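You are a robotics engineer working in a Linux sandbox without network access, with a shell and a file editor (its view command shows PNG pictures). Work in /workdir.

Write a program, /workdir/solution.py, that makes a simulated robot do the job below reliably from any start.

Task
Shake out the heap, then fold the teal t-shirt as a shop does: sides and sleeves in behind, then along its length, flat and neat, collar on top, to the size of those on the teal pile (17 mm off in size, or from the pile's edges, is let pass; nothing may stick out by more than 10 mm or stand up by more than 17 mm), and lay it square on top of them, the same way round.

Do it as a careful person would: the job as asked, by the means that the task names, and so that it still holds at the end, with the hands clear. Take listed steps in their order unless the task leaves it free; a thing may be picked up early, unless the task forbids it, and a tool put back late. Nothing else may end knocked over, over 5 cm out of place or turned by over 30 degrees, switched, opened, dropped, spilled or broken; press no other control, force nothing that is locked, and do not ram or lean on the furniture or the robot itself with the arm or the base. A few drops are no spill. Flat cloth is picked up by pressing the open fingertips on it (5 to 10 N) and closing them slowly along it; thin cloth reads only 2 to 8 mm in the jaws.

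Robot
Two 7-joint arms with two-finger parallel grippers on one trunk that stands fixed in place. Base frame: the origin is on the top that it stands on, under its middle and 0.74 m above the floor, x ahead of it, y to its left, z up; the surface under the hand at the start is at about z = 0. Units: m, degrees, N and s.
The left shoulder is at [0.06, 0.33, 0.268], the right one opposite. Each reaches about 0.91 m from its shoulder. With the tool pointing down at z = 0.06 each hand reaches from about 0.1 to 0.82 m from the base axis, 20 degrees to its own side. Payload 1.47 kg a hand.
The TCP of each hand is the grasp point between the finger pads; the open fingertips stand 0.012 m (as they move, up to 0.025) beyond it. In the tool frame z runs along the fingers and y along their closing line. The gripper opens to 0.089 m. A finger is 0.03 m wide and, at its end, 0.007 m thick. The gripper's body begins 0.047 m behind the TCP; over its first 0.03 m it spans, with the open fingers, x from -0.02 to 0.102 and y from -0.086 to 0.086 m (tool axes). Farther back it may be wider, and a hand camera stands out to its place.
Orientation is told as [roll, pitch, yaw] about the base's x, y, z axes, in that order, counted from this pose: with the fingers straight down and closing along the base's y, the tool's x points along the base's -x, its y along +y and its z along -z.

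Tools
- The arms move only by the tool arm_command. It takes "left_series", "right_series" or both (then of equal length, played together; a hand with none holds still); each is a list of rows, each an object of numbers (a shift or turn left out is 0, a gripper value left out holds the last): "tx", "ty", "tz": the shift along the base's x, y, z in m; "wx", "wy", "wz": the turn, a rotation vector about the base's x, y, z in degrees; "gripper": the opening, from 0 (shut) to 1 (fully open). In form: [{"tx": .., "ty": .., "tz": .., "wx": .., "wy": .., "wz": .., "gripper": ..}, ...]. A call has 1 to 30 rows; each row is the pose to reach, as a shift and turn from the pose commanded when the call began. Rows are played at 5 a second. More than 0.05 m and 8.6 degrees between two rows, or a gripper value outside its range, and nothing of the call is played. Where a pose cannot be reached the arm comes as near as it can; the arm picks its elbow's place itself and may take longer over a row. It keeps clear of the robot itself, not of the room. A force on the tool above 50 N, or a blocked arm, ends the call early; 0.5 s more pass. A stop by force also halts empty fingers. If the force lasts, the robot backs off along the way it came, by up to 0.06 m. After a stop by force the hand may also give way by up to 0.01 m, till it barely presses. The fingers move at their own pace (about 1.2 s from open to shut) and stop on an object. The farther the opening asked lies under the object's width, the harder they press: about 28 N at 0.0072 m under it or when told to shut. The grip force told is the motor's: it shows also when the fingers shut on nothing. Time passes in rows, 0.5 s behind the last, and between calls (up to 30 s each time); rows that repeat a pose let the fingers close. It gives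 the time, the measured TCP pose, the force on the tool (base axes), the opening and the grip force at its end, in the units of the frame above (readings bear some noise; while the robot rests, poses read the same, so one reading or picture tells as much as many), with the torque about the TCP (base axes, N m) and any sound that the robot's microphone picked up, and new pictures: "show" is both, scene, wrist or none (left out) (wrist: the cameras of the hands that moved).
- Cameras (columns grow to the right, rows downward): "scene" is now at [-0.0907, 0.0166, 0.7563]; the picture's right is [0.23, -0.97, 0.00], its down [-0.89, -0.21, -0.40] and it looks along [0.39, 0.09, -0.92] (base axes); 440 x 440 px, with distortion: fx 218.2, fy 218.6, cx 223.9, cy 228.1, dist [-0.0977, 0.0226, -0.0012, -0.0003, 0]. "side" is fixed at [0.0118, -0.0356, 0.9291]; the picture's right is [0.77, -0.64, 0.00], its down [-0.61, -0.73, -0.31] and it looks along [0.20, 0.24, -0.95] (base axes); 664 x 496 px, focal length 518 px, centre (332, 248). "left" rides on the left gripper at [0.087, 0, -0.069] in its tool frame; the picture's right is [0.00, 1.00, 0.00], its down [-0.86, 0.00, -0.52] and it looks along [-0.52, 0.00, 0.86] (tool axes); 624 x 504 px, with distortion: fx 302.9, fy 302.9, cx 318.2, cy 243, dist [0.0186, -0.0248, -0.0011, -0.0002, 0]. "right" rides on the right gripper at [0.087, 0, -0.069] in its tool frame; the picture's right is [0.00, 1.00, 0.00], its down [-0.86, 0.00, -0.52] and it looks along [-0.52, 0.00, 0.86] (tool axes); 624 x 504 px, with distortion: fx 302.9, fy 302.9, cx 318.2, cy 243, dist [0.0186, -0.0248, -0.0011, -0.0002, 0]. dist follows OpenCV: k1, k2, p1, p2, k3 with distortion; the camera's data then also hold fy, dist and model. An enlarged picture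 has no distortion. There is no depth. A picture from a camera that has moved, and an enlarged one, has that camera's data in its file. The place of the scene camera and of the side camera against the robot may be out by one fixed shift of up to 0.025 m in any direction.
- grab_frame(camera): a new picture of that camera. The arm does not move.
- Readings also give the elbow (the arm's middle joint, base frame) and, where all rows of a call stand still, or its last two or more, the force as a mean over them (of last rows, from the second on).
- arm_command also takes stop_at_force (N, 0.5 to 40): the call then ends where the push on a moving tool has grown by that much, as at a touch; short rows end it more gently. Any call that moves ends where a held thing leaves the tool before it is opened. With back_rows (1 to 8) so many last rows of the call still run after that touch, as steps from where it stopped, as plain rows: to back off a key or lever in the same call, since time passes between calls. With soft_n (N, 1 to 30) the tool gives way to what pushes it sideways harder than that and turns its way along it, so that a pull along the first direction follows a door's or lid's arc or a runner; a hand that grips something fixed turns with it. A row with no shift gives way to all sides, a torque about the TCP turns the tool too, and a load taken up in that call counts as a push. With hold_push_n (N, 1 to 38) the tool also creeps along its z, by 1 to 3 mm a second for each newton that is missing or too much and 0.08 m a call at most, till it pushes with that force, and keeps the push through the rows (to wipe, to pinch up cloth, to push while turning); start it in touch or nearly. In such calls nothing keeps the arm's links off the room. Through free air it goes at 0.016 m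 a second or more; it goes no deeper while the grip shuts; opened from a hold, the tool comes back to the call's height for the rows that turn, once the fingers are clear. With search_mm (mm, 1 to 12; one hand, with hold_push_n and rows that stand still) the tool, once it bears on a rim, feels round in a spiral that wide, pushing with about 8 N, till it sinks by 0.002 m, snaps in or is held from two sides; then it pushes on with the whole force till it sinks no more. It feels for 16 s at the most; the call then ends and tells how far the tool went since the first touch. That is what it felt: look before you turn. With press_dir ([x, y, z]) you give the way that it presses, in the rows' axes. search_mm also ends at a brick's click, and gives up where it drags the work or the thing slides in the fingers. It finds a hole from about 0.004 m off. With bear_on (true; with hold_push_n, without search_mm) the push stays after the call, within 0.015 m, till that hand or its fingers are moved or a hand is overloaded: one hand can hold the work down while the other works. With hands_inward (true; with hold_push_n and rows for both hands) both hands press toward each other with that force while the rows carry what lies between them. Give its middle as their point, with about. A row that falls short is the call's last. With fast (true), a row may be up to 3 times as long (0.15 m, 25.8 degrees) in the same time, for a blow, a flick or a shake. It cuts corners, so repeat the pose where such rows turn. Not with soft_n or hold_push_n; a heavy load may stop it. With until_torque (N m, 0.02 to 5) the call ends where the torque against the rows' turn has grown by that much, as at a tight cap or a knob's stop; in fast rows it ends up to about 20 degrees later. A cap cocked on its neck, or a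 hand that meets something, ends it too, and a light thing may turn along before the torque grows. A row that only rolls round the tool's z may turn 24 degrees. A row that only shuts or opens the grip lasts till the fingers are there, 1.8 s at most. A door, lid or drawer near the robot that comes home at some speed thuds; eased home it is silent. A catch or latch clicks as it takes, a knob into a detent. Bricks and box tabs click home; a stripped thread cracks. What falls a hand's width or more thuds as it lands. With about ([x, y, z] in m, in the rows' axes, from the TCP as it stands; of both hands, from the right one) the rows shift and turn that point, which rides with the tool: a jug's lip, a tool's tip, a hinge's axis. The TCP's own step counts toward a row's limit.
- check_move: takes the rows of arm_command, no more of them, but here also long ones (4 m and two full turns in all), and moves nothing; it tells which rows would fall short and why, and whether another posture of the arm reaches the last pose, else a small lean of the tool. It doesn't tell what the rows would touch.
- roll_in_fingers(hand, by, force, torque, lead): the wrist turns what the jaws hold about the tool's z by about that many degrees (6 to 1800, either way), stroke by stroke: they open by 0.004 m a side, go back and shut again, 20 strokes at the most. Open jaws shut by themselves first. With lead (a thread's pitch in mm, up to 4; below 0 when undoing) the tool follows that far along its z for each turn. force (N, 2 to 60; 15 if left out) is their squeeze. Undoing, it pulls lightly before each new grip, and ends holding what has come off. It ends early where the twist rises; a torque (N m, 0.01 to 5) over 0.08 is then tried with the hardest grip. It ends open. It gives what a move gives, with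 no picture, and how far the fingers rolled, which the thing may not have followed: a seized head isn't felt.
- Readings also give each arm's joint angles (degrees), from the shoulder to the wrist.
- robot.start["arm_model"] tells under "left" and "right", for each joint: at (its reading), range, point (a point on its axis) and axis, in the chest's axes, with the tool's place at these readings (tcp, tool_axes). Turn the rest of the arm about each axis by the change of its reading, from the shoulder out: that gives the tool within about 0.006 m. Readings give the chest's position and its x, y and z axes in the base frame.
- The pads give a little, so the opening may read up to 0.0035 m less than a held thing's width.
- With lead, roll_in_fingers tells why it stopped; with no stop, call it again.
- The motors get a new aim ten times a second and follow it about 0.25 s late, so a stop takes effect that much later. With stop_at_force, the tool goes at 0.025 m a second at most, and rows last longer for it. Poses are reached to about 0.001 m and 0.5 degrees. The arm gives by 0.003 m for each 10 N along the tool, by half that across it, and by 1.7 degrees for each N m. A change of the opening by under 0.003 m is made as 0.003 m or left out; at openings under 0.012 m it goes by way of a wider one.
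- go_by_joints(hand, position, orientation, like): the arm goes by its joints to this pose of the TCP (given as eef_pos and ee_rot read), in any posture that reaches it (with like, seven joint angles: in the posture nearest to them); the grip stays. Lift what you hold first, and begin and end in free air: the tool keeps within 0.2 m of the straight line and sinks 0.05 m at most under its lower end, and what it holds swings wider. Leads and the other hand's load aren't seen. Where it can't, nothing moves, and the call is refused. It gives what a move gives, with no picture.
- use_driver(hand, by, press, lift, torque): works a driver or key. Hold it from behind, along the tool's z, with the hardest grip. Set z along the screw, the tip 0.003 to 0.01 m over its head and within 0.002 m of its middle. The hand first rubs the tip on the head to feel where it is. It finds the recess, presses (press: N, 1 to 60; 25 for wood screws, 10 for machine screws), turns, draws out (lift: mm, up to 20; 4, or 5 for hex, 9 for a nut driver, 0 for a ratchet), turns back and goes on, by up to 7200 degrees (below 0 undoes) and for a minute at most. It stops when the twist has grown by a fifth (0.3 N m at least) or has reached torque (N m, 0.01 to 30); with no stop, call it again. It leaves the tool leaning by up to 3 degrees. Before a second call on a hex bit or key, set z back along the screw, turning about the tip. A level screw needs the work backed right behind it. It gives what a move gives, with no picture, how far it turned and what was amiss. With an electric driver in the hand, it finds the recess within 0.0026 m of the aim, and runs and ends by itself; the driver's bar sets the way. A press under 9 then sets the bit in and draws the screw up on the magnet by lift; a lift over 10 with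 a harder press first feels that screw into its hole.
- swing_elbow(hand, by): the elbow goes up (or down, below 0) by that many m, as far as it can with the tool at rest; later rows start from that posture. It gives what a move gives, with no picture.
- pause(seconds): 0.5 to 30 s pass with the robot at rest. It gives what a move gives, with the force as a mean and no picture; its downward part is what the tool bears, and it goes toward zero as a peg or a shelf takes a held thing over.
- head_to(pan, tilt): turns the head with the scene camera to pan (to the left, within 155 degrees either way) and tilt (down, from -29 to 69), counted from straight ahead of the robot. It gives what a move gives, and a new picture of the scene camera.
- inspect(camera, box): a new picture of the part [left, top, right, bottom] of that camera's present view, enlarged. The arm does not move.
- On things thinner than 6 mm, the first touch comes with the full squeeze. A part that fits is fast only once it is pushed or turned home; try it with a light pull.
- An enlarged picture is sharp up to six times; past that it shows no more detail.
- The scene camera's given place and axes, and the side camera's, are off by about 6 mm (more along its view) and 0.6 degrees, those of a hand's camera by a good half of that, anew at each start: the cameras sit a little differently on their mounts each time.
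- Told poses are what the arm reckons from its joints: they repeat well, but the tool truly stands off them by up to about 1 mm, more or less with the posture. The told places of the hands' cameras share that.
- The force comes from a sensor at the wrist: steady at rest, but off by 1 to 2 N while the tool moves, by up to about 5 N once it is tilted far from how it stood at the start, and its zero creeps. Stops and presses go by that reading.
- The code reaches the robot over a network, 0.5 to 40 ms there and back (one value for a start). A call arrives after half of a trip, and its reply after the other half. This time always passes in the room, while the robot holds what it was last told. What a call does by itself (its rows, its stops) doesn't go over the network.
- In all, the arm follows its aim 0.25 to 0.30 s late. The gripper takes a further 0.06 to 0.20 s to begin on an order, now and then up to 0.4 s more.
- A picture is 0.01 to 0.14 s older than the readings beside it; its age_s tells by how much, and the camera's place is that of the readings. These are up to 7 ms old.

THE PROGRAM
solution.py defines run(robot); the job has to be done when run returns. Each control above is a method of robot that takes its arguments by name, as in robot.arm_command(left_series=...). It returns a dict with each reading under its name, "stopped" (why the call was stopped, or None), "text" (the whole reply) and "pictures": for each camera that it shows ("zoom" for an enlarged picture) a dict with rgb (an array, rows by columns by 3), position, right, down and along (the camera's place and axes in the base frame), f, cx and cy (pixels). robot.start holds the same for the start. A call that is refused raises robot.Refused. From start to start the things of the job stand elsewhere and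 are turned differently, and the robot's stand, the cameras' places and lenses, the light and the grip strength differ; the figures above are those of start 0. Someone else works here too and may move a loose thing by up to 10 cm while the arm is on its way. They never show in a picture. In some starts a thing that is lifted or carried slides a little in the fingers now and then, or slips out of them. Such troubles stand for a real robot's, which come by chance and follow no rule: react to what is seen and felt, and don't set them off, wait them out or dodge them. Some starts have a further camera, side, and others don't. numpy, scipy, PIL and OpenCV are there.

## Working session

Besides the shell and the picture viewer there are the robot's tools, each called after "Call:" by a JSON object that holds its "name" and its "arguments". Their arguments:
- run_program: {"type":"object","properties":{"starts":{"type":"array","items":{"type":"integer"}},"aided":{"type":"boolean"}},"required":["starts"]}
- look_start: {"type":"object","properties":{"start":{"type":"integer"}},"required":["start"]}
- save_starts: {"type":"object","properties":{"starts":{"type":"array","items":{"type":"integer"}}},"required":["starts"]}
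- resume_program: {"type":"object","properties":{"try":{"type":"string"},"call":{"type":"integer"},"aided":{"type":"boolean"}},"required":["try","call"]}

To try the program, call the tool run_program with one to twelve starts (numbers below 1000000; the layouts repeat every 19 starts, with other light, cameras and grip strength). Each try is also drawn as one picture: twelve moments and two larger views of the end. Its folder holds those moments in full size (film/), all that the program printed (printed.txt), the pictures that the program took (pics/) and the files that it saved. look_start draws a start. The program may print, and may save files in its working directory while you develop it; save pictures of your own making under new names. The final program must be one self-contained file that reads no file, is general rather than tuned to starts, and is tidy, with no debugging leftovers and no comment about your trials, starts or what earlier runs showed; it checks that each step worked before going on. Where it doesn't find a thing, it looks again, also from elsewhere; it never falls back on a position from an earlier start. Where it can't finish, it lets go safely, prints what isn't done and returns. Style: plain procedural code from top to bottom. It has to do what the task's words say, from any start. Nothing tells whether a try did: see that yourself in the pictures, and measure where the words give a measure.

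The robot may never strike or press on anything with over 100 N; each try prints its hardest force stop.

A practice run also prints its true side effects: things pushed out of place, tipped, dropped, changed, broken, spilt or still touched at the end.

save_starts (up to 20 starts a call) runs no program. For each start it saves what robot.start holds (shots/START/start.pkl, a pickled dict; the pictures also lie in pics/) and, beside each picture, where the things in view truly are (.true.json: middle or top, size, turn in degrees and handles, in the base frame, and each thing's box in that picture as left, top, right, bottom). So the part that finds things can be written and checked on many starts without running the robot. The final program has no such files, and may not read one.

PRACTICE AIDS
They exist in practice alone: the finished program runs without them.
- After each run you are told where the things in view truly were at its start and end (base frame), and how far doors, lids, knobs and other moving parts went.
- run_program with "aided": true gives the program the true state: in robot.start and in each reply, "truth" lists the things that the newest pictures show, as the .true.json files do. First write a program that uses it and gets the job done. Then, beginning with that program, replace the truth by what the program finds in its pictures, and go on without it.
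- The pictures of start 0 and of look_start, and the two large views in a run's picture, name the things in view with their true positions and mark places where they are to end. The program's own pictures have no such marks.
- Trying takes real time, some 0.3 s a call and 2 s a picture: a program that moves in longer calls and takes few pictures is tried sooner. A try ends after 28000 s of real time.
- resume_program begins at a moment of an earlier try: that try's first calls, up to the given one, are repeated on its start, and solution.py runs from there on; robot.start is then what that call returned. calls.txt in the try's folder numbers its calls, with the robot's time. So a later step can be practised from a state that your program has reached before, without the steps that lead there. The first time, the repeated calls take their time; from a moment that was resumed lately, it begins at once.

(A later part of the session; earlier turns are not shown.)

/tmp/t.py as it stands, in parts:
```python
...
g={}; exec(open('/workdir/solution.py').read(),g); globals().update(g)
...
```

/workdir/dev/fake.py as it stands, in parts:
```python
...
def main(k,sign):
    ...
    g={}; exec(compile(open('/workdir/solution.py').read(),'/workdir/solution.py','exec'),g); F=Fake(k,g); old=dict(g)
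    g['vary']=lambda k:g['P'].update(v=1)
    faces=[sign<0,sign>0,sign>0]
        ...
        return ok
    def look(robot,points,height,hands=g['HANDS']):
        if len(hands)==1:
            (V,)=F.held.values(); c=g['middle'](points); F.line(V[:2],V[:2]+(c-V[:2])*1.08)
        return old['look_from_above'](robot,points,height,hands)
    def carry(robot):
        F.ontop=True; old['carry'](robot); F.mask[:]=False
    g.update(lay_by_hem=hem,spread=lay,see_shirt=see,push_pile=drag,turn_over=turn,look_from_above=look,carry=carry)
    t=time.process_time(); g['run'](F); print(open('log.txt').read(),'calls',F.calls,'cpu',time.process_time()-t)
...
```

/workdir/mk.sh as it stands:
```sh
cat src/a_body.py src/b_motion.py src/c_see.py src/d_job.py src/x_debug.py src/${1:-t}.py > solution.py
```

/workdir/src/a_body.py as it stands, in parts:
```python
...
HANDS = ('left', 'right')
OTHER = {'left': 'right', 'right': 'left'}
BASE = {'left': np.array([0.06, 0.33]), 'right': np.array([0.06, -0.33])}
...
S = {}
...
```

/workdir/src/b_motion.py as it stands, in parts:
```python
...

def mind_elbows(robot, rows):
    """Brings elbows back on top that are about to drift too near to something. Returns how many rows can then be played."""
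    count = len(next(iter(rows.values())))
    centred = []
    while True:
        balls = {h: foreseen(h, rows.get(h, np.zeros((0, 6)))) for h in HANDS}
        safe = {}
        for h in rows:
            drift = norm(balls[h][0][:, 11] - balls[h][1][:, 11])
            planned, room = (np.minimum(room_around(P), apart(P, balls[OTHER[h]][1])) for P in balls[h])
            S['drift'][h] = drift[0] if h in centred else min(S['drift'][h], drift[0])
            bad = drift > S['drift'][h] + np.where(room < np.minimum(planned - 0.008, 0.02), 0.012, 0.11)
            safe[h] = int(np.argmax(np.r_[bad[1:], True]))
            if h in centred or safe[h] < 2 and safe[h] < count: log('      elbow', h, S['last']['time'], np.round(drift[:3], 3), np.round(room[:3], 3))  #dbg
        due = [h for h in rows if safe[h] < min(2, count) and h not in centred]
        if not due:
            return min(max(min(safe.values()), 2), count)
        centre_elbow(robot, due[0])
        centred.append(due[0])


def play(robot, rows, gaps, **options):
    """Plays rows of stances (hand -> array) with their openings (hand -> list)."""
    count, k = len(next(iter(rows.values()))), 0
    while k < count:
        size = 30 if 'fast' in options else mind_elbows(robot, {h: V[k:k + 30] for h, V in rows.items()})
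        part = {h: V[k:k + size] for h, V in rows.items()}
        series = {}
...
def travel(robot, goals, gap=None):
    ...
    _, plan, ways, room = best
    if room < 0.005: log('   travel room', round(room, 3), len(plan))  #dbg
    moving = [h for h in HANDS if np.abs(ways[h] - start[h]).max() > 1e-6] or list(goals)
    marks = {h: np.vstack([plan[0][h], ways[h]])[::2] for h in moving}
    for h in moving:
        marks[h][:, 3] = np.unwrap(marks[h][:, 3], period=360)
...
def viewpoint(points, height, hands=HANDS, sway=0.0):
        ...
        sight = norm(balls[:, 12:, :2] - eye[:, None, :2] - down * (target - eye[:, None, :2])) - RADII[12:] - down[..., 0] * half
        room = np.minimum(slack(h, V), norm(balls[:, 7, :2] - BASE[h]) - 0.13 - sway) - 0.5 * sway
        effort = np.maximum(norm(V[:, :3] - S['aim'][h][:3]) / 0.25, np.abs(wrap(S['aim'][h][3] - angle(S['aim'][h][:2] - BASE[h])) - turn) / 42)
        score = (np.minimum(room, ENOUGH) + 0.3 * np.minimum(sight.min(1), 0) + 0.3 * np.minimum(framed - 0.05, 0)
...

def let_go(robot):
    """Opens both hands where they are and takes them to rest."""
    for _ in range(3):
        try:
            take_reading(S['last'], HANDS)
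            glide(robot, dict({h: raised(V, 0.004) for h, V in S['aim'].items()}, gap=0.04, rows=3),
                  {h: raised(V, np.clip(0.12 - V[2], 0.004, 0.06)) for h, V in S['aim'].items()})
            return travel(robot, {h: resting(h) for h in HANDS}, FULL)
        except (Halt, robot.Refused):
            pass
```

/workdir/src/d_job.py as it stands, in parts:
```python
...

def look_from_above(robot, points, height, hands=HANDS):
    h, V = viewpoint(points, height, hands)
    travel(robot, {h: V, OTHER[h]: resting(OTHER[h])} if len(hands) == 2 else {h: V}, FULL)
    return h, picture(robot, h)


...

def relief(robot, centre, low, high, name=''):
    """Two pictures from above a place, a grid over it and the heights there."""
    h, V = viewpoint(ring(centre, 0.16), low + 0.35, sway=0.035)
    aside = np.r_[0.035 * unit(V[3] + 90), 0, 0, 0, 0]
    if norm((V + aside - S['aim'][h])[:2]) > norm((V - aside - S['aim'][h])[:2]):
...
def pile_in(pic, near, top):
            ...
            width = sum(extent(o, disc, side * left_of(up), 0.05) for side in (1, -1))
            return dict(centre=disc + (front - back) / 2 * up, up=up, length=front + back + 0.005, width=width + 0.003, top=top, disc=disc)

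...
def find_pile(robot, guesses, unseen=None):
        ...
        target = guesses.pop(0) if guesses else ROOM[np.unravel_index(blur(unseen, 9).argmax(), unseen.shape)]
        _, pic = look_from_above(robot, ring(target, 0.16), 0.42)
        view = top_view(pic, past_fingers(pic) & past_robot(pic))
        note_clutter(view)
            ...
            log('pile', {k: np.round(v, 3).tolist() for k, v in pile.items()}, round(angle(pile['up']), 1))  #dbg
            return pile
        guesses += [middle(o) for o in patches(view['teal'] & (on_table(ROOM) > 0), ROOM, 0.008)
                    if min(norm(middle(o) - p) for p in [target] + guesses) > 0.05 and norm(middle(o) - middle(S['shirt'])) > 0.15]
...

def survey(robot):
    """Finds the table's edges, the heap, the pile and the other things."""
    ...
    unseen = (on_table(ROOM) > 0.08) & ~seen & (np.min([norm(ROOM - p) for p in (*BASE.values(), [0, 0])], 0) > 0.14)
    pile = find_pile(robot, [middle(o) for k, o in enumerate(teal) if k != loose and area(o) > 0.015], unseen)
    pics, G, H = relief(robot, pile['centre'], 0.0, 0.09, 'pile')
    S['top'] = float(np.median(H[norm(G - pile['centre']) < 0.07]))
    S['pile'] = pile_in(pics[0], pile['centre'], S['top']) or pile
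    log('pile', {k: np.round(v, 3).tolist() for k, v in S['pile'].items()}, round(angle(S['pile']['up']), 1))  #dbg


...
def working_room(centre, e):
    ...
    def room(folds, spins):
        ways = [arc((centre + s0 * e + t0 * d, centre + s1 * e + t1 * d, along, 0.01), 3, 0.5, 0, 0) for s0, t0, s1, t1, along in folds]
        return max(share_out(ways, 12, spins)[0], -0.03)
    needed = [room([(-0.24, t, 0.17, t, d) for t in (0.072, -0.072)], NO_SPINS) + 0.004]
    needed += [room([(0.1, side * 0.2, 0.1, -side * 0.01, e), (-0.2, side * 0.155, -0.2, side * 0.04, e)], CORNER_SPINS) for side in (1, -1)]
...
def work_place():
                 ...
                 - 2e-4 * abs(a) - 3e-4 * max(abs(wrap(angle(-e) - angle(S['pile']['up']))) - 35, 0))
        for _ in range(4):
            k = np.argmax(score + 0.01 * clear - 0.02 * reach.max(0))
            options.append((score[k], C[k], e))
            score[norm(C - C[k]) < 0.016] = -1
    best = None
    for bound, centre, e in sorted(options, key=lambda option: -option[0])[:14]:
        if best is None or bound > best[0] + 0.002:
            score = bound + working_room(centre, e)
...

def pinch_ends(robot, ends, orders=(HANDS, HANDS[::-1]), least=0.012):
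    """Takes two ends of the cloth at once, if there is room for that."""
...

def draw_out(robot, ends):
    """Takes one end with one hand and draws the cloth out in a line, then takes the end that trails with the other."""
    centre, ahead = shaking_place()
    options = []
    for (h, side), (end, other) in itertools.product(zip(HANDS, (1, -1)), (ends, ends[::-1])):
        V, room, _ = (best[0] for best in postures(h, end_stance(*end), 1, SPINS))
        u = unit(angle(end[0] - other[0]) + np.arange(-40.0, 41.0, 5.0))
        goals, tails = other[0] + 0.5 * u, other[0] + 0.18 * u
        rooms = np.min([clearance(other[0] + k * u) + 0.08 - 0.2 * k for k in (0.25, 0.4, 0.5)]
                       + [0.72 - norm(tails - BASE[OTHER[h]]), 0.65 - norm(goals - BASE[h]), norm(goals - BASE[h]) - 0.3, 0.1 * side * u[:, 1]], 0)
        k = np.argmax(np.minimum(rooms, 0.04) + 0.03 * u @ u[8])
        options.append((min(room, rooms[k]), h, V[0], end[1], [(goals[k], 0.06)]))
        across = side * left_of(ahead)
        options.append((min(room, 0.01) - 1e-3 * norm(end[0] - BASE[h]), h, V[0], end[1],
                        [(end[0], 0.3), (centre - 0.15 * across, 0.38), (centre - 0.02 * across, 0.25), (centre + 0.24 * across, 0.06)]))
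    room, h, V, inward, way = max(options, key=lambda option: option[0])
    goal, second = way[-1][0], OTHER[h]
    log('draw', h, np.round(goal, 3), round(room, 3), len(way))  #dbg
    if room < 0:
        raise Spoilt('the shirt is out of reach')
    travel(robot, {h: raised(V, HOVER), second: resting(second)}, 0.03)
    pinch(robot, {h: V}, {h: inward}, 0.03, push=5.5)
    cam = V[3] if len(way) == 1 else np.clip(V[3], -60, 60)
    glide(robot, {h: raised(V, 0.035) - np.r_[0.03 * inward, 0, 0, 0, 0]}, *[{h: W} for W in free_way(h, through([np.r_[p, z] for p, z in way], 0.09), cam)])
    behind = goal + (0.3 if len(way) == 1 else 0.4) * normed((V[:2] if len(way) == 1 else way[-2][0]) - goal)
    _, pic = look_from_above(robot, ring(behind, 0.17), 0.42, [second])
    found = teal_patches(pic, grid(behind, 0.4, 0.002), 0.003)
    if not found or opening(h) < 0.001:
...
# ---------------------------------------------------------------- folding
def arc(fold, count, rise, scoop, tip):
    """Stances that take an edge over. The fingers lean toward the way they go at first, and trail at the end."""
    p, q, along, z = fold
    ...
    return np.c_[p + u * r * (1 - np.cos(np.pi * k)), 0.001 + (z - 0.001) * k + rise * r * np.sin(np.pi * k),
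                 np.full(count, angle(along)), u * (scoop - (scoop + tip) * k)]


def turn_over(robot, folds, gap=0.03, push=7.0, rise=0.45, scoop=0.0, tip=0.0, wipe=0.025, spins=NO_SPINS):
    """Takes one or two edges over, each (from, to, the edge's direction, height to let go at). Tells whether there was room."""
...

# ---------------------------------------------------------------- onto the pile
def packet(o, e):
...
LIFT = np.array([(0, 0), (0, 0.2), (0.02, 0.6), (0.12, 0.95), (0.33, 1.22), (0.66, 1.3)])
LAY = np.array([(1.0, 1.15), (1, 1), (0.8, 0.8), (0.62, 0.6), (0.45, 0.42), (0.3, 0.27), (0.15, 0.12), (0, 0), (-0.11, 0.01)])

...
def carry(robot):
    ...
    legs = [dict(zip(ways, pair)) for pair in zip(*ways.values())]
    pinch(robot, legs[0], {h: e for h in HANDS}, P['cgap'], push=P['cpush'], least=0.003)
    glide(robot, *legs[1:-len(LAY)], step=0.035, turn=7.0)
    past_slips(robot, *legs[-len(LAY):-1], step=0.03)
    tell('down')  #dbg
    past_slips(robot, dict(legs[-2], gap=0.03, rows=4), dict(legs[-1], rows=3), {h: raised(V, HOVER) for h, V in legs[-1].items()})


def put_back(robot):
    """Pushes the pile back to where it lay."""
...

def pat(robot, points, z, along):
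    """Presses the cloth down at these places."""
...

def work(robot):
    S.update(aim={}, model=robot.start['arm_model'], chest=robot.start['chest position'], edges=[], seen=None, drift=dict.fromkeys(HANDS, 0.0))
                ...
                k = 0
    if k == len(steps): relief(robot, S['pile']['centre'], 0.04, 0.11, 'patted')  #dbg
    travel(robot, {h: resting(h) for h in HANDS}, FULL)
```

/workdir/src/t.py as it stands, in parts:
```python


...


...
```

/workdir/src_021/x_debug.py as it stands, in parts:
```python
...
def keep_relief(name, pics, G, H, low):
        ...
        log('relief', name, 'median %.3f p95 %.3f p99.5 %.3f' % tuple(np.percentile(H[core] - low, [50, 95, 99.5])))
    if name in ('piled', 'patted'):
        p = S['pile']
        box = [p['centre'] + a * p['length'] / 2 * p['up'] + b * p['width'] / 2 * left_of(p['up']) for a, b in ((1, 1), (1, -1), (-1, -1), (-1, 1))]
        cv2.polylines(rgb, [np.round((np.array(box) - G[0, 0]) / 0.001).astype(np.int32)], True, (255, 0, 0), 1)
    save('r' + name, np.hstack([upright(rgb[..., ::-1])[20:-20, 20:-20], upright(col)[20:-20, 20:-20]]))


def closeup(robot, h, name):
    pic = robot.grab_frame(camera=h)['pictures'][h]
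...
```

View /tmp/a.png

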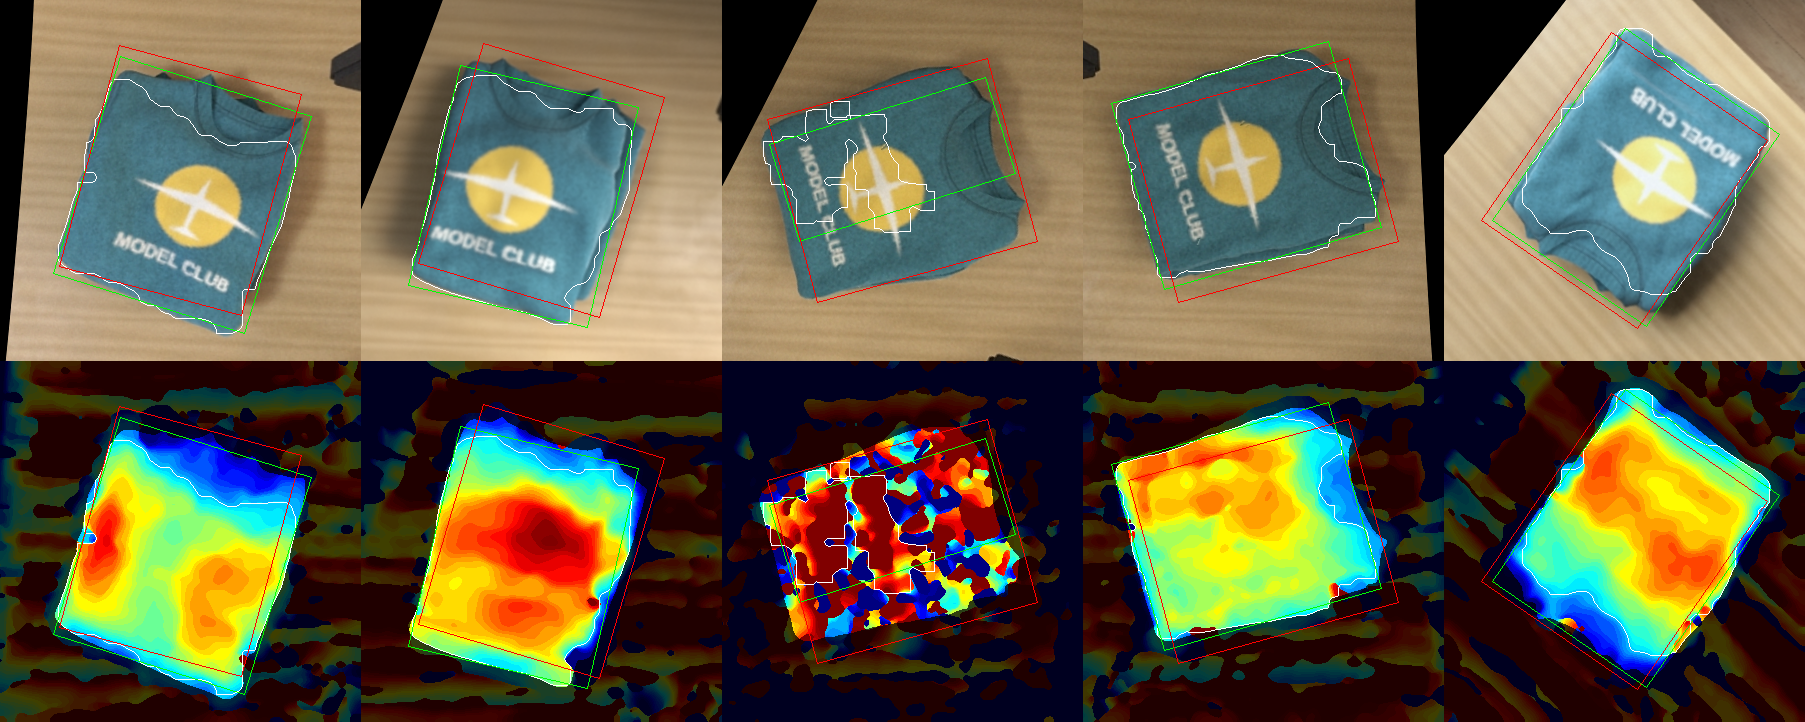

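```bash
cd /workdir && cp -r src src_031
python3 - <<'EOF'
import re
def sub(path, old, new, count=1):
    s=open(path).read()
    assert s.count(old)>=1, (path, old[:60])
    open(path,'w').write(s.replace(old,new,count))
B='src/b_motion.py'; D='src/d_job.py'
# --- guard
old=open(B).read()
a=old.index('def mind_elbows'); b=old.index('def play(')
new='''def mind_elbows(robot, rows):
    """Brings elbows back on top that are about to drift too near to something. Returns how many rows can then be played."""
    count = len(next(iter(rows.values())))
    centred = []
    while True:
        balls = {h: foreseen(h, rows.get(h, np.zeros((0, 6)))) for h in HANDS}
        safe, rooms = {}, []
        for h in HANDS:
            drift = norm(balls[h][0][:, 11] - balls[h][1][:, 11])
            planned, room = (np.minimum(room_around(P), apart(P, balls[OTHER[h]][1])) for P in balls[h])
            S['drift'][h] = drift[0] if h in centred else min(S['drift'][h], drift[0])
            bad = drift > S['drift'][h] + np.where(room < np.minimum(planned - 0.008, 0.02), 0.012, 0.11 if h in rows else 1.0)
            safe[h] = min(int(np.argmax(np.r_[bad[1:], True])), count) if len(bad) > 1 else count
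            rooms += [room] * (h in rows)
            if h in centred or safe[h] < 2 and safe[h] < count: log('      elbow', h, S['last']['time'], np.round(drift[:3], 3), np.round(room[:3], 3))  #dbg
        due = [h for h in HANDS if safe[h] < min(2, count) and h not in centred]
        if not due:
            size = min(max(min(safe.values()), 2), count)
            if min(room[1:size + 1].min() for room in rooms) < 0.002: log('      tight', S['last']['time'], [np.round(room[[0, room[:size + 1].argmin()]], 3) for room in rooms])  #dbg
            if any(room[1:size + 1].min() < min(room[0] - 0.002, -0.018) for room in rooms):
                raise Halt('the way is not free')
            return size
        centre_elbow(robot, due[0])
        centred.append(due[0])


'''
open(B,'w').write(old[:a]+new+old[b:])
sub(B,"""    if room < 0.005: log('   travel room', round(room, 3), len(plan))  #dbg
""","""    if room < 0.005: log('   travel room', round(room, 3), len(plan))  #dbg
    if room < min(room_along([start, start]), 0.0) - 0.01:
        raise Halt('there is no free way')
""")
sub(B,"""        room = np.minimum(slack(h, V), norm(balls[:, 7, :2] - BASE[h]) - 0.13 - sway) - 0.5 * sway
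""","""        other = limbs(OTHER[h], resting(OTHER[h]) if len(hands) == 2 else S['aim'][OTHER[h]])[0]
        room = np.minimum.reduce([slack(h, V), norm(balls[:, 7, :2] - BASE[h]) - 0.13 - sway, apart(balls, other) - 0.01]) - 0.5 * sway
""")
old=open(B).read()
a=old.index('def let_go')
open(B,'w').write(old[:a]+'''def let_go(robot):
    """Sets down what the hands hold, opens them and takes them to rest."""
    for attempt in range(4):
        try:
            take_reading(S['last'], HANDS)
            low = {h: raised(V, 0.09 - V[2]) for h, V in S['aim'].items() if V[2] > 0.12 and 0.001 < opening(h) < 0.012}
            if low and attempt == 0:
                past_slips(robot, low)
            grip(robot, HANDS, 0.04)
            past_slips(robot, {h: raised(V, np.clip(0.12 - V[2], 0.004, 0.07)) for h, V in S['aim'].items()})
            return travel(robot, {h: resting(h) for h in HANDS}, FULL)
        except (Halt, robot.Refused):
            pass
''')

# --- looking
sub(D,'''def look_from_above(robot, points, height, hands=HANDS):
    h, V = viewpoint(points, height, hands)
    travel(robot, {h: V, OTHER[h]: resting(OTHER[h])} if len(hands) == 2 else {h: V}, FULL)
    return h, picture(robot, h)
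''','''def look_from_above(robot, points, height, hands=HANDS, sway=0.0):
    h, V = viewpoint(points, height, hands, sway)
    travel(robot, {h: V, OTHER[h]: resting(OTHER[h])} if len(hands) == 2 else {h: V}, FULL)
    return (h, V), picture(robot, h)
''')
sub(D,'''def relief(robot, centre, low, high, name=''):
    """Two pictures from above a place, a grid over it and the heights there."""
    h, V = viewpoint(ring(centre, 0.16), low + 0.35, sway=0.035)
''','''def relief(robot, view, centre, low, high, name=''):
    """Two pictures from either side of a viewpoint, a grid over a place and the heights there."""
    h, V = view
''')
sub(D,"""        _, pic = look_from_above(robot, ring(target, 0.16), 0.42)
        view = top_view""","""        stand, pic = look_from_above(robot, ring(target, 0.16), 0.4, sway=0.035)
        view = top_view""")
sub(D,"""            return pile
        guesses +=""","""            return dict(pile, view=stand)
        guesses +=""")
sub(D,"""    pile = find_pile(robot, [middle(o) for k, o in enumerate(teal) if k != loose and area(o) > 0.015], unseen)
    pics, G, H = relief(robot, pile['centre'], 0.0, 0.09, 'pile')
    S['top'] = float(np.median(H[norm(G - pile['centre']) < 0.07]))
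    S['pile'] = pile_in(pics[0], pile['centre'], S['top']) or pile
    log('pile', {k: np.round(v, 3).tolist() for k, v in S['pile'].items()}, round(angle(S['pile']['up']), 1))  #dbg
""","""    S['pile'] = find_pile(robot, [middle(o) for k, o in enumerate(teal) if k != loose and area(o) > 0.015], unseen)
    gauge_pile(robot)
""")
sub(D,'''def survey(robot):''','''def gauge_pile(robot):
    """Measures the pile's height, and with it its place and size anew."""
    pile = S['pile']
    pics, G, H = relief(robot, pile['view'], pile['centre'], 0.0, 0.09, 'pile')
    S['top'] = float(np.median(H[norm(G - pile['centre']) < 0.07]))
    seen = [pile_in(pic, pile['centre'], S['top']) or pile for pic in pics]
    pile.update({key: np.mean([one[key] for one in seen], 0) for key in ('centre', 'up', 'length', 'width')}, top=S['top'])
    log('gauged', {k: np.round(v, 3).tolist() for k, v in pile.items() if k != 'view'}, round(angle(pile['up']), 1))  #dbg


def survey(robot):''')
sub(D,"length=front + back + 0.005, width=width + 0.003, top=top, disc=disc)","length=front + back + 0.006, width=width + 0.006, top=top)")
sub(D,"(-0.24, t, 0.17, t, d)","(-0.228, t, 0.17, t, d)")

# --- draw_out
old=open(D).read()
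a=old.index('def draw_out'); b=old.index("    _, pic = look_from_above(robot, ring(behind")
new='''def draw_out(robot, ends):
    """Takes one end with one hand and draws the cloth out in a line, then takes the end that trails with the other."""
    centre, ahead = shaking_place()
    options = []
    for (h, side), ((end, inward), (other, _)) in itertools.product(zip(HANDS, (1, -1)), (ends, ends[::-1])):
        V, room, _ = (best[0] for best in postures(h, end_stance(end, inward), 1, SPINS))
        u = unit(angle(end - other) + np.arange(-40.0, 41.0, 5.0))
        goals, tails = other + 0.5 * u, other + 0.18 * u
        rooms = np.min([clearance(other + k * u) + 0.08 - 0.2 * k for k in (0.25, 0.4, 0.5)] + [norm(goals - base) - 0.3 for base in BASE.values()]
                       + [0.72 - norm(tails - BASE[OTHER[h]]), 0.65 - norm(goals - BASE[h]), 0.1 * side * u[:, 1]], 0)
        k = np.argmax(np.minimum(rooms, 0.04) + 0.03 * u @ u[8])
        across = side * left_of(ahead)
        aloft = [np.r_[end, 0.3], np.r_[centre - 0.15 * across, 0.38], np.r_[centre - 0.02 * across, 0.25], np.r_[centre + 0.24 * across, 0.06]]
        for bound, way, cam, behind in ((rooms[k], [np.r_[goals[k], 0.06]], V[0, 3], goals[k] + 0.3 * normed(end - goals[k])),
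                                        (0.01 - 1e-3 * norm(end - BASE[h]), aloft, np.clip(V[0, 3], -60, 60), centre - 0.16 * across)):
            way = [V[0], raised(V[0], 0.035) - np.r_[0.03 * inward, 0, 0, 0, 0], *free_way(h, through(way, 0.09), cam)]
            free = room_along([{h: W, OTHER[h]: resting(OTHER[h])} for W in way]) + 0.008
            options.append((min(room, bound, free), h, way, inward, behind))
    room, h, way, inward, behind = max(options, key=lambda option: option[0])
    goal, second = way[-1][:2], OTHER[h]
    log('draw', h, np.round(goal, 3), round(room, 3), len(way))  #dbg
    if room < 0:
        raise Spoilt('the shirt is out of reach')
    travel(robot, {h: raised(way[0], HOVER), second: resting(second)}, 0.03)
    pinch(robot, {h: way[0]}, {h: inward}, 0.03, push=5.5)
    glide(robot, *[{h: W} for W in way[1:]])
'''
open(D,'w').write(old[:a]+new+old[b:])
sub(D,"orders=(HANDS, HANDS[::-1]), least=0.012):","orders=(HANDS, HANDS[::-1]), least=0.005):")

# --- folds
old=open(D).read()
a=old.index('def turn_over'); b=old.index('# ---------------------------------------------------------------- onto the pile')
new='''def turn_over(robot, folds, gap=0.03, push=7.0, rise=0.45, scoop=0.0, wipe=(0.025, 0.0), spins=NO_SPINS):
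    """Takes one or two edges over, each (from, to, the edge's direction, height to let go at). Tells whether there was room."""
    def wiped(V, onward):
        return V + np.r_[wipe[0] * onward, wipe[1], 0, 0, 0]
    ways = [arc(fold, 5, rise, scoop) for fold in folds]
    room, ways = share_out([np.vstack([V, wiped(V[-1], normed(V[-1, :2] - V[0, :2]))]) for V in ways], spins=spins)
    log('turn over: room', round(room, 3), {h: (np.round(V[0], 3).tolist(), np.round(V[-1], 3).tolist()) for h, V in ways.items()})  #dbg
    if room < -0.003:
        return False
    onward = {h: normed(q - p) for h, (p, q, _, _) in zip(ways, folds)}
    pinch(robot, {h: V[0] for h, V in ways.items()}, onward, gap, push)
    count = int(max(norm(q - p) for p, q, _, _ in folds) / 0.02) + 4
    rows = {h: np.c_[arc(fold, count, rise, 0)[:, :3], np.linspace(V[0, 3:], V[-1, 3:], count)] for fold, (h, V) in zip(folds, ways.items())}
    legs = [{h: V[i] for h, V in rows.items()} for i in range(1, count)]
    past_slips(robot, *legs)
    tell('over', list(ways))  #dbg
    clear = {h: wiped(V, onward[h]) for h, V in legs[-1].items()}
    past_slips(robot, dict(legs[-1], gap=0.02, rows=3), dict(clear, rows=2), {h: raised(V, 0.05) for h, V in clear.items()})
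    return True


def fold_side(robot, o, m, e, out, lines):
    """Folds a side onto the back, on a line that lies so far out from the middle at the hem and at the sleeve."""
    def over(s, t, z, onward=0.0):
        crease = np.interp(s, (0.03, 0.32), lines + P['side_c'])
        return m + s * e + t * out, m + (s + onward) * e + (2 * crease - t) * out, e, z
    for attempt in range(4):
        s, t = (o - m) @ e, (o - m) @ out
        log('side', np.round(lines, 3), np.round([extent(o, m + k * e, out) - np.interp(k, (0.03, 0.32), lines) for k in (0.02, 0.07, 0.13, 0.2, 0.26, 0.32, 0.36)], 3),  #dbg
            'other', np.round([extent(o, m + k * e, -out) for k in (0.02, 0.2, 0.32)], 3))  #dbg
        if t.max() < lines[1] + 0.035:
            return o
        k = np.argmax(t - 0.3 * np.abs(s - 0.32) * (attempt == 0))
        near = norm(o - o[k]) < 0.02
        sleeve = s[near].mean(), t[near].mean() - P['side_in']
        corner = 0.02 - extent(o, m + (t[s < 0.05].max() - 0.025) * out, -e)
        both = [over(*sleeve, P['sleeve_z']), over(corner, extent(o, m + corner * e, out) - 0.006, 0.008)]
        if attempt or P['one'] or not turn_over(robot, both, spins=CORNER_SPINS, **P['side']):
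            if not turn_over(robot, [over(*sleeve, 0.012, P['slant'] * 2 * (sleeve[1] - lines[1]) * (attempt == 0))], **P['side']):
                raise Spoilt('a side is out of reach')
        _, o = see_shirt(robot, 'side', z=0.006)
    raise Spoilt('a side stays out')


def fold_sides(robot):
    pic, o = see_shirt(robot, 'open')
    m, e, width = body_frame(o, S['e'])
    d = left_of(e)
    lengths = [extent(o, m + side * 0.09 * d, e) for side in (1, -1)]
    sleeves = [o[((o - m) @ (side * d + 0.1 * e)).argmax()] for side in (1, -1)]
    log('open', round(angle(e)), np.round(m, 3), 'width', round(width, 3), 'lengths', np.round(lengths, 3), round(((o - m) @ e).max(), 3), 'sleeves', np.round((sleeves - m) @ d, 3), 'area', round(area(o), 4))  #dbg
    if abs(width - BODY_WIDTH) > 0.025 or min(lengths) < SHOULDER_LENGTH - 0.05:
        raise Spoilt('the shirt does not lie open')
    if sum(map(area, printed(pic, o, 0.003))) > 0.002:
        raise Spoilt('the shirt lies face up')
    neck = np.mean([o[np.argmax(o @ e - (side * (o - m) @ d < 0))] for side in (1, -1)], 0)
    log('neck', np.round((neck - m) @ d, 3))  #dbg
    e = normed(0.3 * e + 0.7 * normed(neck - m))
    d = left_of(e)
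    widths = S['pile']['width'] - np.array(P['narrower'])
    o = fold_side(robot, o, m, e, d, widths / 2)
    folded = np.array([np.mean([extent(o, m + s * e, d) for s in places]) for places in ((0.02, 0.04), (0.26, 0.3, 0.34))])
    fold_side(robot, o, m, e, -d, widths - np.clip(folded, widths / 2 - 0.015, widths / 2 + 0.015))
    S['e'] = e


def fold_length(robot):
    _, o = see_shirt(robot, 'strip', z=0.006)
    e = unit(straightest(o, angle(S['e']), 15, both=False))
    d, c = left_of(e), middle(o)
    back, top = extent(o, c, -e, 0.07), ((o - c) @ e).max()
    places = c + np.outer([0.02 - back, -0.08, 0.0, top - 0.14, top - 0.1, top - 0.06], e)
    sides = np.array([[extent(o, p, side * d) for side in (1, -1)] for p in places])
    middles, widths = places + np.outer(sides @ [0.5, -0.5], d), sides.sum(1)
    log('strip widths', np.round(widths, 3), 'middles', np.round(sides @ [0.5, -0.5], 3), 'length', round(top + back, 3))  #dbg
    if np.abs(widths - S['pile']['width']).max() > 0.05 or top + back < BODY_LENGTH - 0.06:
        raise Spoilt('the sides are not folded in evenly')
    hem, chest = middles[0], middles[3:].mean(0)
    e = normed(chest - hem)
    d = left_of(e)
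    line = ((o - hem) @ e).max() - S['pile']['length'] + P['shorter']
    def over(t):
        s = 0.004 - extent(o, hem + t * d, -e, 0.015)
        return hem + s * e + t * d, hem + (2 * line - s - P['len_c']) * e + t * d, d, 0.016
    if not turn_over(robot, [over(side * max(widths[0] / 2 - P['len_in'], 0.066)) for side in (1, -1)], **P['len']):
        raise Spoilt('the hem is out of reach')
    S['shirt'], S['e'] = widened(o[(o - hem) @ e > line], 0.02), e
    if P['rounds'] >= 0:  #dbg
        centre = middle(S['shirt'])  #dbg
        for attempt in range(P['rounds'] + 1):  #dbg
            pics, G, H = relief(robot, viewpoint(ring(centre, 0.16), 0.35, sway=0.035), centre, 0.0, 0.07, 'packet')  #dbg
            spots = bumps(G, H, filled(patches(sample(pics[0], tealness(pics[0]), G, 0.015) > 0.06, G)[0], G), 0.027)  #dbg
            if len(spots) and attempt < P['rounds']: pat(robot, spots, 0.006, angle(e))  #dbg


'''
open(D,'w').write(old[:a]+new+old[b:])
sub(D,'''def arc(fold, count, rise, scoop, tip):
    """Stances that take an edge over. The fingers lean toward the way they go at first, and trail at the end."""''','''def arc(fold, count, rise, scoop):
    """Stances that take an edge over. At first the fingers lean toward the way they go, by scoop."""''')
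sub(D,"u * (scoop - (scoop + tip) * k)]","u * scoop * (1 - k)]")
sub(D,"along, 0.01), 3, 0.5, 0, 0)","along, 0.01), 3, 0.5, 0)")

# --- carry
sub(D,"LAY = np.array([(1.0, 1.15), (1, 1), (0.8, 0.8), (0.62, 0.6), (0.45, 0.42), (0.3, 0.27), (0.15, 0.12), (0, 0), (-0.11, 0.01)])",
      "LAY = np.array([(1.07, 1.1), (1.07, 0.96), (0.87, 0.76), (0.69, 0.56), (0.5, 0.37), (0.33, 0.21), (0.16, 0.07), (0, 0), (-0.09, 0.02)])")
sub(D,"""    for _ in range(4):
        goal, turn = landing(fold, e, length)
        if norm(goal - S['pile']['centre']) == 0 and turn == 0:
            return
        push_pile(robot, SIDES, goal, turn)
""","""    for _ in range(4):
        goal, turn = landing(fold, e, length)
        if norm(goal - S['pile']['centre']) == 0 and turn == 0:
            return gauge_pile(robot)
        push_pile(robot, SIDES, goal, turn)
    raise Halt('the pile does not come within reach')
""")
sub(D,"push=P['cpush'], least=0.003)","push=P['cpush'], least=0.0045)")
sub(D,"""    tell('down')  #dbg
""","""    tell('down')  #dbg
    closeup(robot, 'left', 'down')  #dbg
""")
sub(D,"{h: raised(V, HOVER) for h, V in legs[-1].items()})\n\n\ndef put_back","{h: raised(V, HOVER) for h, V in legs[-1].items()})\n\n\ndef put_back")

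old=open(D).read()
a=old.index('def pat(robot'); b=old.index('def work(robot)')
new='''def on_top(way):
    """The hand and its stances for following a way over the folded shirt, leaning as little as may be."""
    room, ways = share_out([way], spins=[(0.0, 90.0)], leans=STEADY_LEAN)
    if room < 0:
        raise Halt('the pile is out of reach')
    return next(iter(ways.items()))


def bumps(G, H, cloth, limit):
    """The places where cloth stands higher than a limit, the highest first."""
    H = blur(H, 5) * ~grown(~cloth, 25)
    spots = []
    while H.max() > limit and len(spots) < 9:
        spots.append(G[np.unravel_index(H.argmax(), H.shape)])
        H[norm(G - spots[-1]) < 0.04] = 0
    return np.array(spots)


def pat(robot, points, z, along):
    """Presses the cloth down at these places, as deep as takes a light push at the first."""
    h, spots = on_top(np.array([[*p, z, along, 0, 0] for p in points]))
    travel(robot, {h: raised(spots[0], 0.07), OTHER[h]: resting(OTHER[h])}, P['pat_gap'])
    S['seen'] = None
    press(robot, {h: spots[0]}, P['pat_push'], 2.5)
    spots[:, 2] = S['aim'][h][2]
    legs = [leg for V in spots for leg in ({h: raised(V, 0.065)}, {h: raised(V, 0.02)}, {h: V, 'rows': 2}, {h: raised(V, 0.065)})]
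    past_slips(robot, *legs[3:])


def nudge(robot, centre, heading, goal, goal_heading):
    """Slides the shirt on the pile under a light push of the open fingers."""
    z = S['pile']['top'] + 0.016
    h, way = on_top(np.array([[*centre, z, heading + 90, 0, 0], [*goal, z, heading + 90 + wrap(goal_heading - heading), 0, 0]]))
    travel(robot, {h: raised(way[0], 0.07), OTHER[h]: resting(OTHER[h])}, 0.075)
    press(robot, {h: way[0]}, P['nudge'], 1.3)
    end = raised(way[1], S['aim'][h][2] - z)
    past_slips(robot, {h: end, 'step': 0.006, 'rows': 3}, {h: end, 'rows': 2})
    tell('nudged', [h])  #dbg
    past_slips(robot, {h: raised(end, 0.07), 'step': 0.025})


def see_laid(robot):
    """Middle and heading of the shirt on the pile, how far it hangs over at most, and its bumps."""
    pile, length = S['pile'], S['packet'][2] + P['ears']
    pics, G, H = relief(robot, pile['view'], pile['centre'], pile['top'], pile['top'] + 0.07, 'piled')
    found = patches(np.all([sample(pic, tealness(pic), G, pile['top'] + 0.012) > 0.06 for pic in pics], 0), G)
    cloth = filled(found[0], G) if found else np.zeros(H.shape, bool)
    thick = patches(opened(cloth & (H > pile['top'] + 0.016), 15), G, 0.02)
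    if not thick:
        raise Spoilt('the shirt does not lie on the pile')
    o, c = thick[0], middle(thick[0])
    up = unit(straightest(o[(o - c) @ pile['up'] < 0.06], angle(pile['up']), 25))
    d = left_of(up)
    sides = np.mean([[extent(o, c + s * up, side * d) for side in (1, -1)] for s in (-0.06, -0.03, 0.0, 0.03)], 0)
    back = np.mean([extent(o, c + t * d, -up) for t in (-0.06, -0.03, 0.0, 0.03, 0.06)])
    centre = c + (sides[0] - sides[1]) / 2 * d + (length / 2 - back) * up
    outline(pics[0], G, H, cloth, centre, up, length, sides.sum(), found[0])  #dbg
    return centre, angle(up), off_pile(found[0]).max(), bumps(G, H, cloth, pile['top'] + P['flat'])


def neaten(robot):
    """Pats the shirt flat and slides it till it lies square on the pile."""
    for attempt in range(6):
        centre, heading, overhang, spots = see_laid(robot)
        goal, goal_heading = pile_pose()
        askew = norm(centre - goal) + 0.0012 * abs(wrap(heading - goal_heading))
        log('laid: off', np.round((centre - goal) @ np.c_[S['pile']['up'], left_of(S['pile']['up'])], 3), round(wrap(heading - goal_heading), 1), 'overhang', round(overhang, 3), 'bumps', len(spots), S['last']['time'])  #dbg
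        if attempt < 5 and askew > (0.007 if attempt < 3 else 0.01):
            nudge(robot, centre, heading, goal, goal_heading)
        elif attempt < 4 and len(spots):
            pat(robot, spots, S['pile']['top'] + 0.014, heading)
        else:
            break
    S['top'] = S['pile']['top'] + 0.024


'''
open(D,'w').write(old[:a]+new+old[b:])
sub(D,"    if k == len(steps): relief(robot, S['pile']['centre'], 0.04, 0.11, 'patted')  #dbg\n","")

X='src/x_debug.py'
sub(X,"""    if name in ('piled', 'patted'):
        p = S['pile']
        box = [p['centre'] + a * p['length'] / 2 * p['up'] + b * p['width'] / 2 * left_of(p['up']) for a, b in ((1, 1), (1, -1), (-1, -1), (-1, 1))]
        cv2.polylines(rgb, [np.round((np.array(box) - G[0, 0]) / 0.001).astype(np.int32)], True, (255, 0, 0), 1)
    save(""","""    if name != 'piled':
        save(""")
sub(X,"def closeup(","""def outline(pic, G, H, cloth, centre, up, length, width, union):
    p = S['pile']
    log('   laid width', round(width, 3), 'union', np.round([((union - p['centre']) @ unit(angle(p['up']) + t)).max() for t in (0, 180, 90, -90)], 3))
    a = np.arange(-0.16, 0.1601, 0.001)
    Q = p['centre'] - a[:, None, None] * p['up'] - a[None, :, None] * left_of(p['up'])
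    M = ((Q - G[0, 0]) / 0.001).astype('f4')
    rgb = np.ascontiguousarray(sample(pic, pic['rgb'], Q, p['top'] + 0.018)[..., ::-1].clip(0, 255).astype('u1'))
    col = cv2.applyColorMap(np.clip((H - p['top'] - 0.006) / 0.05 * 255, 0, 255).astype('u1'), cv2.COLORMAP_JET)
    col[~cloth] //= 4
    col = cv2.remap(col, M[..., 0], M[..., 1], cv2.INTER_LINEAR)
    for c, u, l, w, colour, ims in ((p['centre'], p['up'], p['length'], p['width'], (0, 0, 255), (rgb, col)), (centre, up, length, width, (255, 255, 255), (col,))):
        box = np.array([c + x * l / 2 * u + y * w / 2 * left_of(u) for x, y in ((1, 1), (1, -1), (-1, -1), (-1, 1))]) - p['centre']
        for im in ims:
            cv2.polylines(im, [np.round(160 - 1000 * box @ np.c_[left_of(p['up']), p['up']]).astype('i4')], True, colour, 1)
    save('rpiled', np.hstack([rgb, col]))


def closeup(""")
open('src/t.py','w').write('''

P = dict(tries=1, hem_in=0.014, taut=0.008, speed=0.04, side=dict(gap=0.03, rise=0.8, wipe=(0.016, 0.008)), side_in=0.004, slant=0.14, one=False,
         side_c=np.array([0.011, 0.008]), narrower=(0.02, 0.004), sleeve_z=0.018,
         shorter=0.006, len=dict(gap=0.036, scoop=6, rise=0.6), len_c=0.045, len_in=0.016, bite=0.013, tip=0, cgap=0.05, cpush=6.5, c_in=0.01, c_z=0.024,
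         c_half=0.064, c_taut=0.003, pat_gap=0.025, flat=0.034, rounds=0, ears=0.005, pat_push=8.0, nudge=4.0)


def vary(k):
    P.update({0: dict(tip=25), 3: dict(rounds=1), 7: dict(tip=25), 9: dict(tip=25, c_z=0.018)}.get(k, {}))
''')
EOF
sed -i "s/def look(robot,points,height,hands=g\['HANDS'\]):/def look(robot,points,height,hands=g['HANDS'],sway=0.0):/; s/return old\['look_from_above'\](robot,points,height,hands)/return old['look_from_above'](robot,points,height,hands,sway)/" dev/fake.py
python3 - <<'EOF'
s=open('/workdir/dev/fake.py').read()
s=s.replace("    g.update(lay_by_hem=hem,","""    laid=[([.012,.01],4,0),([0,0],0,5),([0,0],0,0)]
    def see_laid(robot):
        pile=g['S']['pile']; g['relief'](robot,pile['view'],pile['centre'],.04,.06,'piled'); d,a,n=laid.pop(0)
        return pile['centre']+d,g['angle'](pile['up'])+a,0,pile['centre']+np.random.RandomState(0).uniform(-.07,.07,(n,2))
    g.update(see_laid=see_laid,lay_by_hem=hem,""")
s=s.replace("g['vary']=lambda k:g['P'].update(v=1)","g['vary']=lambda k:(old['vary'](k),g['P'].update(v=int(os.environ.get('V',0))))")
open('/workdir/dev/fake.py','w').write(s)
EOF
sh mk.sh; python3 dev/fake.py 0 -1 | cut -c1-220 | grep -v -E "press|pinched|^over"
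```

```text
shirt [array([0.16, 0.08]), array([0.19, 0.64])] [np.False_, np.False_]
pile {'centre': [0.121, 0.521], 'up': [0.988, -0.156], 'length': 0.227, 'width': 0.183, 'top': 0.04} -9.0
relief pile median 0.036 p95 0.036 p99.5 0.036
gauged {'centre': [0.12, 0.519], 'up': [0.988, -0.156], 'length': 0.229, 'width': 0.185, 'top': 0.036} -9.0
work place [0.39 0.  ] -180 -0.096
== lay 11.1
both ends: room -0.029 {'right': [0.07, -0.01, 0.0, 37.81, -31.6, -24.52], 'left': [0.24, 0.13, 0.0, 38.28, -7.85, -6.19]}
draw left [0.466 0.301] 0.025 3
      elbow left 39.1 [0.107 0.118 0.129] [0.127 0.118 0.107]
      elbow left 43.3 [0.    0.004 0.008] [0.127 0.136 0.148]
stretch 0.235 2.1
laid t 53.2 | l [0.279, 0.233, 0.032] F0.0014376473154685064 gap 0.0035 q[23, -10, 0, 164, 0, 37, 102] | r [0.278, -0.235, 0.032] F-0.0014376473154685064 gap 0.0035 q[24, -10, 0, 165, 0, 37, -65]
== hem 53.9
hem 0.318 [[0.559, 0.16], [0.561, -0.158]] area 0.117
hem room 0.025 {'left': [0.545, 0.14, 0.002, -89.64, 0.0, 0.0], 'right': [0.546, -0.138, 0.002, 90.36, 0.0, 0.0]}
laid t 72.1 | l [0.59, 0.147, 0.03] F0.0 gap 0.0035 q[52, 40, -37, 104, 33, 46, -92] | r [0.59, -0.147, 0.03] F0.0 gap 0.0035 q[9, 33, 9, 106, -8, 41, -65]
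== fold_sides 74.0
open -180 [0.611 0.   ] width 0.32 lengths [0.41 0.41] 0.43 sleeves [ 0.204 -0.206] area 0.138
neck 0.005
side [0.083 0.091] [0.077 0.076 0.074 0.073 0.101 0.109 0.073] other [0.16  0.164 0.207]
turn over: room 0.025 {'left': ([0.289, -0.197, 0.001, 0.466, 0.0, 0.0], [0.287, 0.011, 0.026, 0.466, 0.0, 0.0]), 'right': ([0.591, -0.154, 0.001, 0.466, 10.0, 0.081], [0.59, -0.018, 0.016, 0.466, 10.0, 0.081])}
      elbow left 88.9 [0.107 0.12  0.132] [0.154 0.132 0.11 ]
      elbow left 91.9 [0.    0.004 0.008] [0.154 0.132 0.11 ]
side [0.083 0.091] [0.014 0.013 0.011 0.01  0.008 0.006 0.005] other [0.159 0.163 0.207]
side [0.069 0.085] [0.091 0.089 0.088 0.085 0.118 0.122 0.079] other [0.097 0.097 0.096]
turn over: room 0.024 {'right': ([0.288, 0.198, 0.001, 0.466, 0.0, 0.0], [0.29, -0.033, 0.026, 0.466, 0.0, 0.0]), 'left': ([0.587, 0.153, 0.001, 0.466, 0.0, 0.0], [0.589, -0.01, 0.016, 0.466, 0.0, 0.0])}
side [0.069 0.085] [0.023 0.021 0.016 0.013 0.01  0.007 0.005] other [0.097 0.097 0.096]
== fold_length 108.2
strip widths [0.188 0.186 0.188 0.188 0.188 0.186] middles [0.001 0.001 0.001 0.    0.    0.001] length 0.428
turn over: room 0.01 {'right': ([0.604, -0.081, 0.001, -89.565, -6.0, -0.046], [0.224, -0.084, 0.016, -89.565, 0.0, 0.0]), 'left': ([0.604, 0.075, 0.001, 90.435, -6.0, -0.046], [0.222, 0.072, 0.016, 90.435, 0.0, 0.0])}
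      elbow right 122.8 [0.004 0.013 0.023] [0.018 0.013 0.01 ]
      elbow right 125.8 [0.    0.009 0.019] [0.021 0.017 0.014]
      elbow right 126.7 [0.019 0.028 0.039] [0.014 0.012 0.007]
      elbow right 129.7 [0.    0.009 0.019] [0.032 0.031 0.026]
      elbow right 130.8 [0.029 0.038 0.047] [0.023 0.02  0.017]
      elbow right 133.8 [0.    0.009 0.018] [0.052 0.049 0.046]
relief packet median 0.003 p95 0.003 p99.5 0.003
== fetch_pile 135.8
packet 0.241 0.185 fill 0.946 -179.6
      elbow left 139.4 [0.091 0.112 0.129] [0.111 0.113 0.115]
      elbow left 142.4 [0.    0.014 0.027] [0.111 0.113 0.115]
      elbow left 143.9 [0.086 0.116 0.143] [0.185 0.192 0.191]
      elbow left 146.9 [0.    0.023 0.046] [0.138 0.131 0.129]
pile {'centre': [0.12, 0.52], 'up': [0.988, -0.156], 'length': 0.229, 'width': 0.185, 'top': 0.036} -9.0
push left 0.015 [0.46 0.28] -20 [0.031, 0.615, -0.009, 126.012, 5.88, -8.089] 148.0
pile {'centre': [0.46, 0.279], 'up': [0.914, -0.405], 'length': 0.23, 'width': 0.186, 'top': 0.036} -23.9
relief pile median 0.036 p95 0.036 p99.5 0.036
gauged {'centre': [0.461, 0.279], 'up': [0.915, -0.403], 'length': 0.231, 'width': 0.185, 'top': 0.036} -23.8
== carry 163.3
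carry 0.024 {'left': ([0.412, 0.059, 0.001, 90.435, 0.114, -15.0], [0.37, 0.392, 0.065, 66.212, 16.826, -23.81]), 'right': ([0.413, -0.069, 0.001, 90.435, -0.228, 29.999], [0.316, 0.27, 0.065, 66.212, 34.977, 17.367])}
      elbow right 175.6 [0.088 0.106 0.112] [ 0.027 -0.004 -0.021]
      elbow right 179.8 [0.001 0.005 0.006] [0.039 0.039 0.039]
down t 180.9 | l [0.382, 0.379, 0.088] F0.0 gap 0.005 q[-22, -14, 1, 160, 51, 37, 2] | r [0.33, 0.264, 0.089] F0.0 gap 0.005 q[72, 32, -3, 104, -63, 26, 58]
== neaten 183.2
      elbow left 185.9 [0.099 0.11  0.124] [0.126 0.123 0.121]
      elbow left 188.9 [0.    0.009 0.02 ] [0.179 0.181 0.182]
      elbow right 189.8 [0.027 0.038 0.051] [0.027 0.016 0.007]
      elbow right 192.8 [0.    0.005 0.012] [0.054 0.048 0.045]
relief piled median -0.004 p95 -0.004 p99.5 -0.004
laid: off [0.007 0.014] 4.0 overhang 0 bumps 0 195.0
nudged t 203.1 | l [0.461, 0.279, 0.064] F0.0 gap 0.075 q[-4, 4, 11, 142, -1, 33, 74]
relief piled median -0.004 p95 -0.004 p99.5 -0.004
laid: off [0. 0.] 0.0 overhang 0 bumps 5 207.0
relief piled median -0.004 p95 -0.004 p99.5 -0.004
laid: off [0. 0.] 0.0 overhang 0 bumps 0 225.0
== put_back 225.0
astray 0.418 [ 0.341 -0.241] -15
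push left 0.007 [0.12 0.54] 10 [0.577, 0.19, -0.009, -23.788, -9.15, 4.034] 225.0
      elbow left 238.3 [0.11 0.11 0.11] [0.155 0.151 0.149]
      elbow left 241.3 [0.    0.003 0.006] [0.093 0.095 0.098]
pile {'centre': [0.124, 0.549], 'up': [0.968, -0.252], 'length': 0.216, 'width': 0.174, 'top': 0.06} -14.6
astray 0.03 [0.004 0.029] -6
push left 0.027 [0.12 0.52] 10 [0.119, 0.668, -0.009, 75.426, -2.516, -9.678] 242.2
pile {'centre': [0.12, 0.531], 'up': [0.995, -0.096], 'length': 0.215, 'width': 0.173, 'top': 0.06} -5.5
astray 0.012 [0.    0.011] 3
end t 253.2 | l [0.377, 0.513, 0.225] F0.0 gap 0.089 q[-46, -24, 15, 141, 7, 57, -6] | r [0.425, -0.349, 0.225] F0.0 gap 0.089 q[6, -24, -9, 141, -4, 57, 3]
 calls 125 cpu 14.946767761
```

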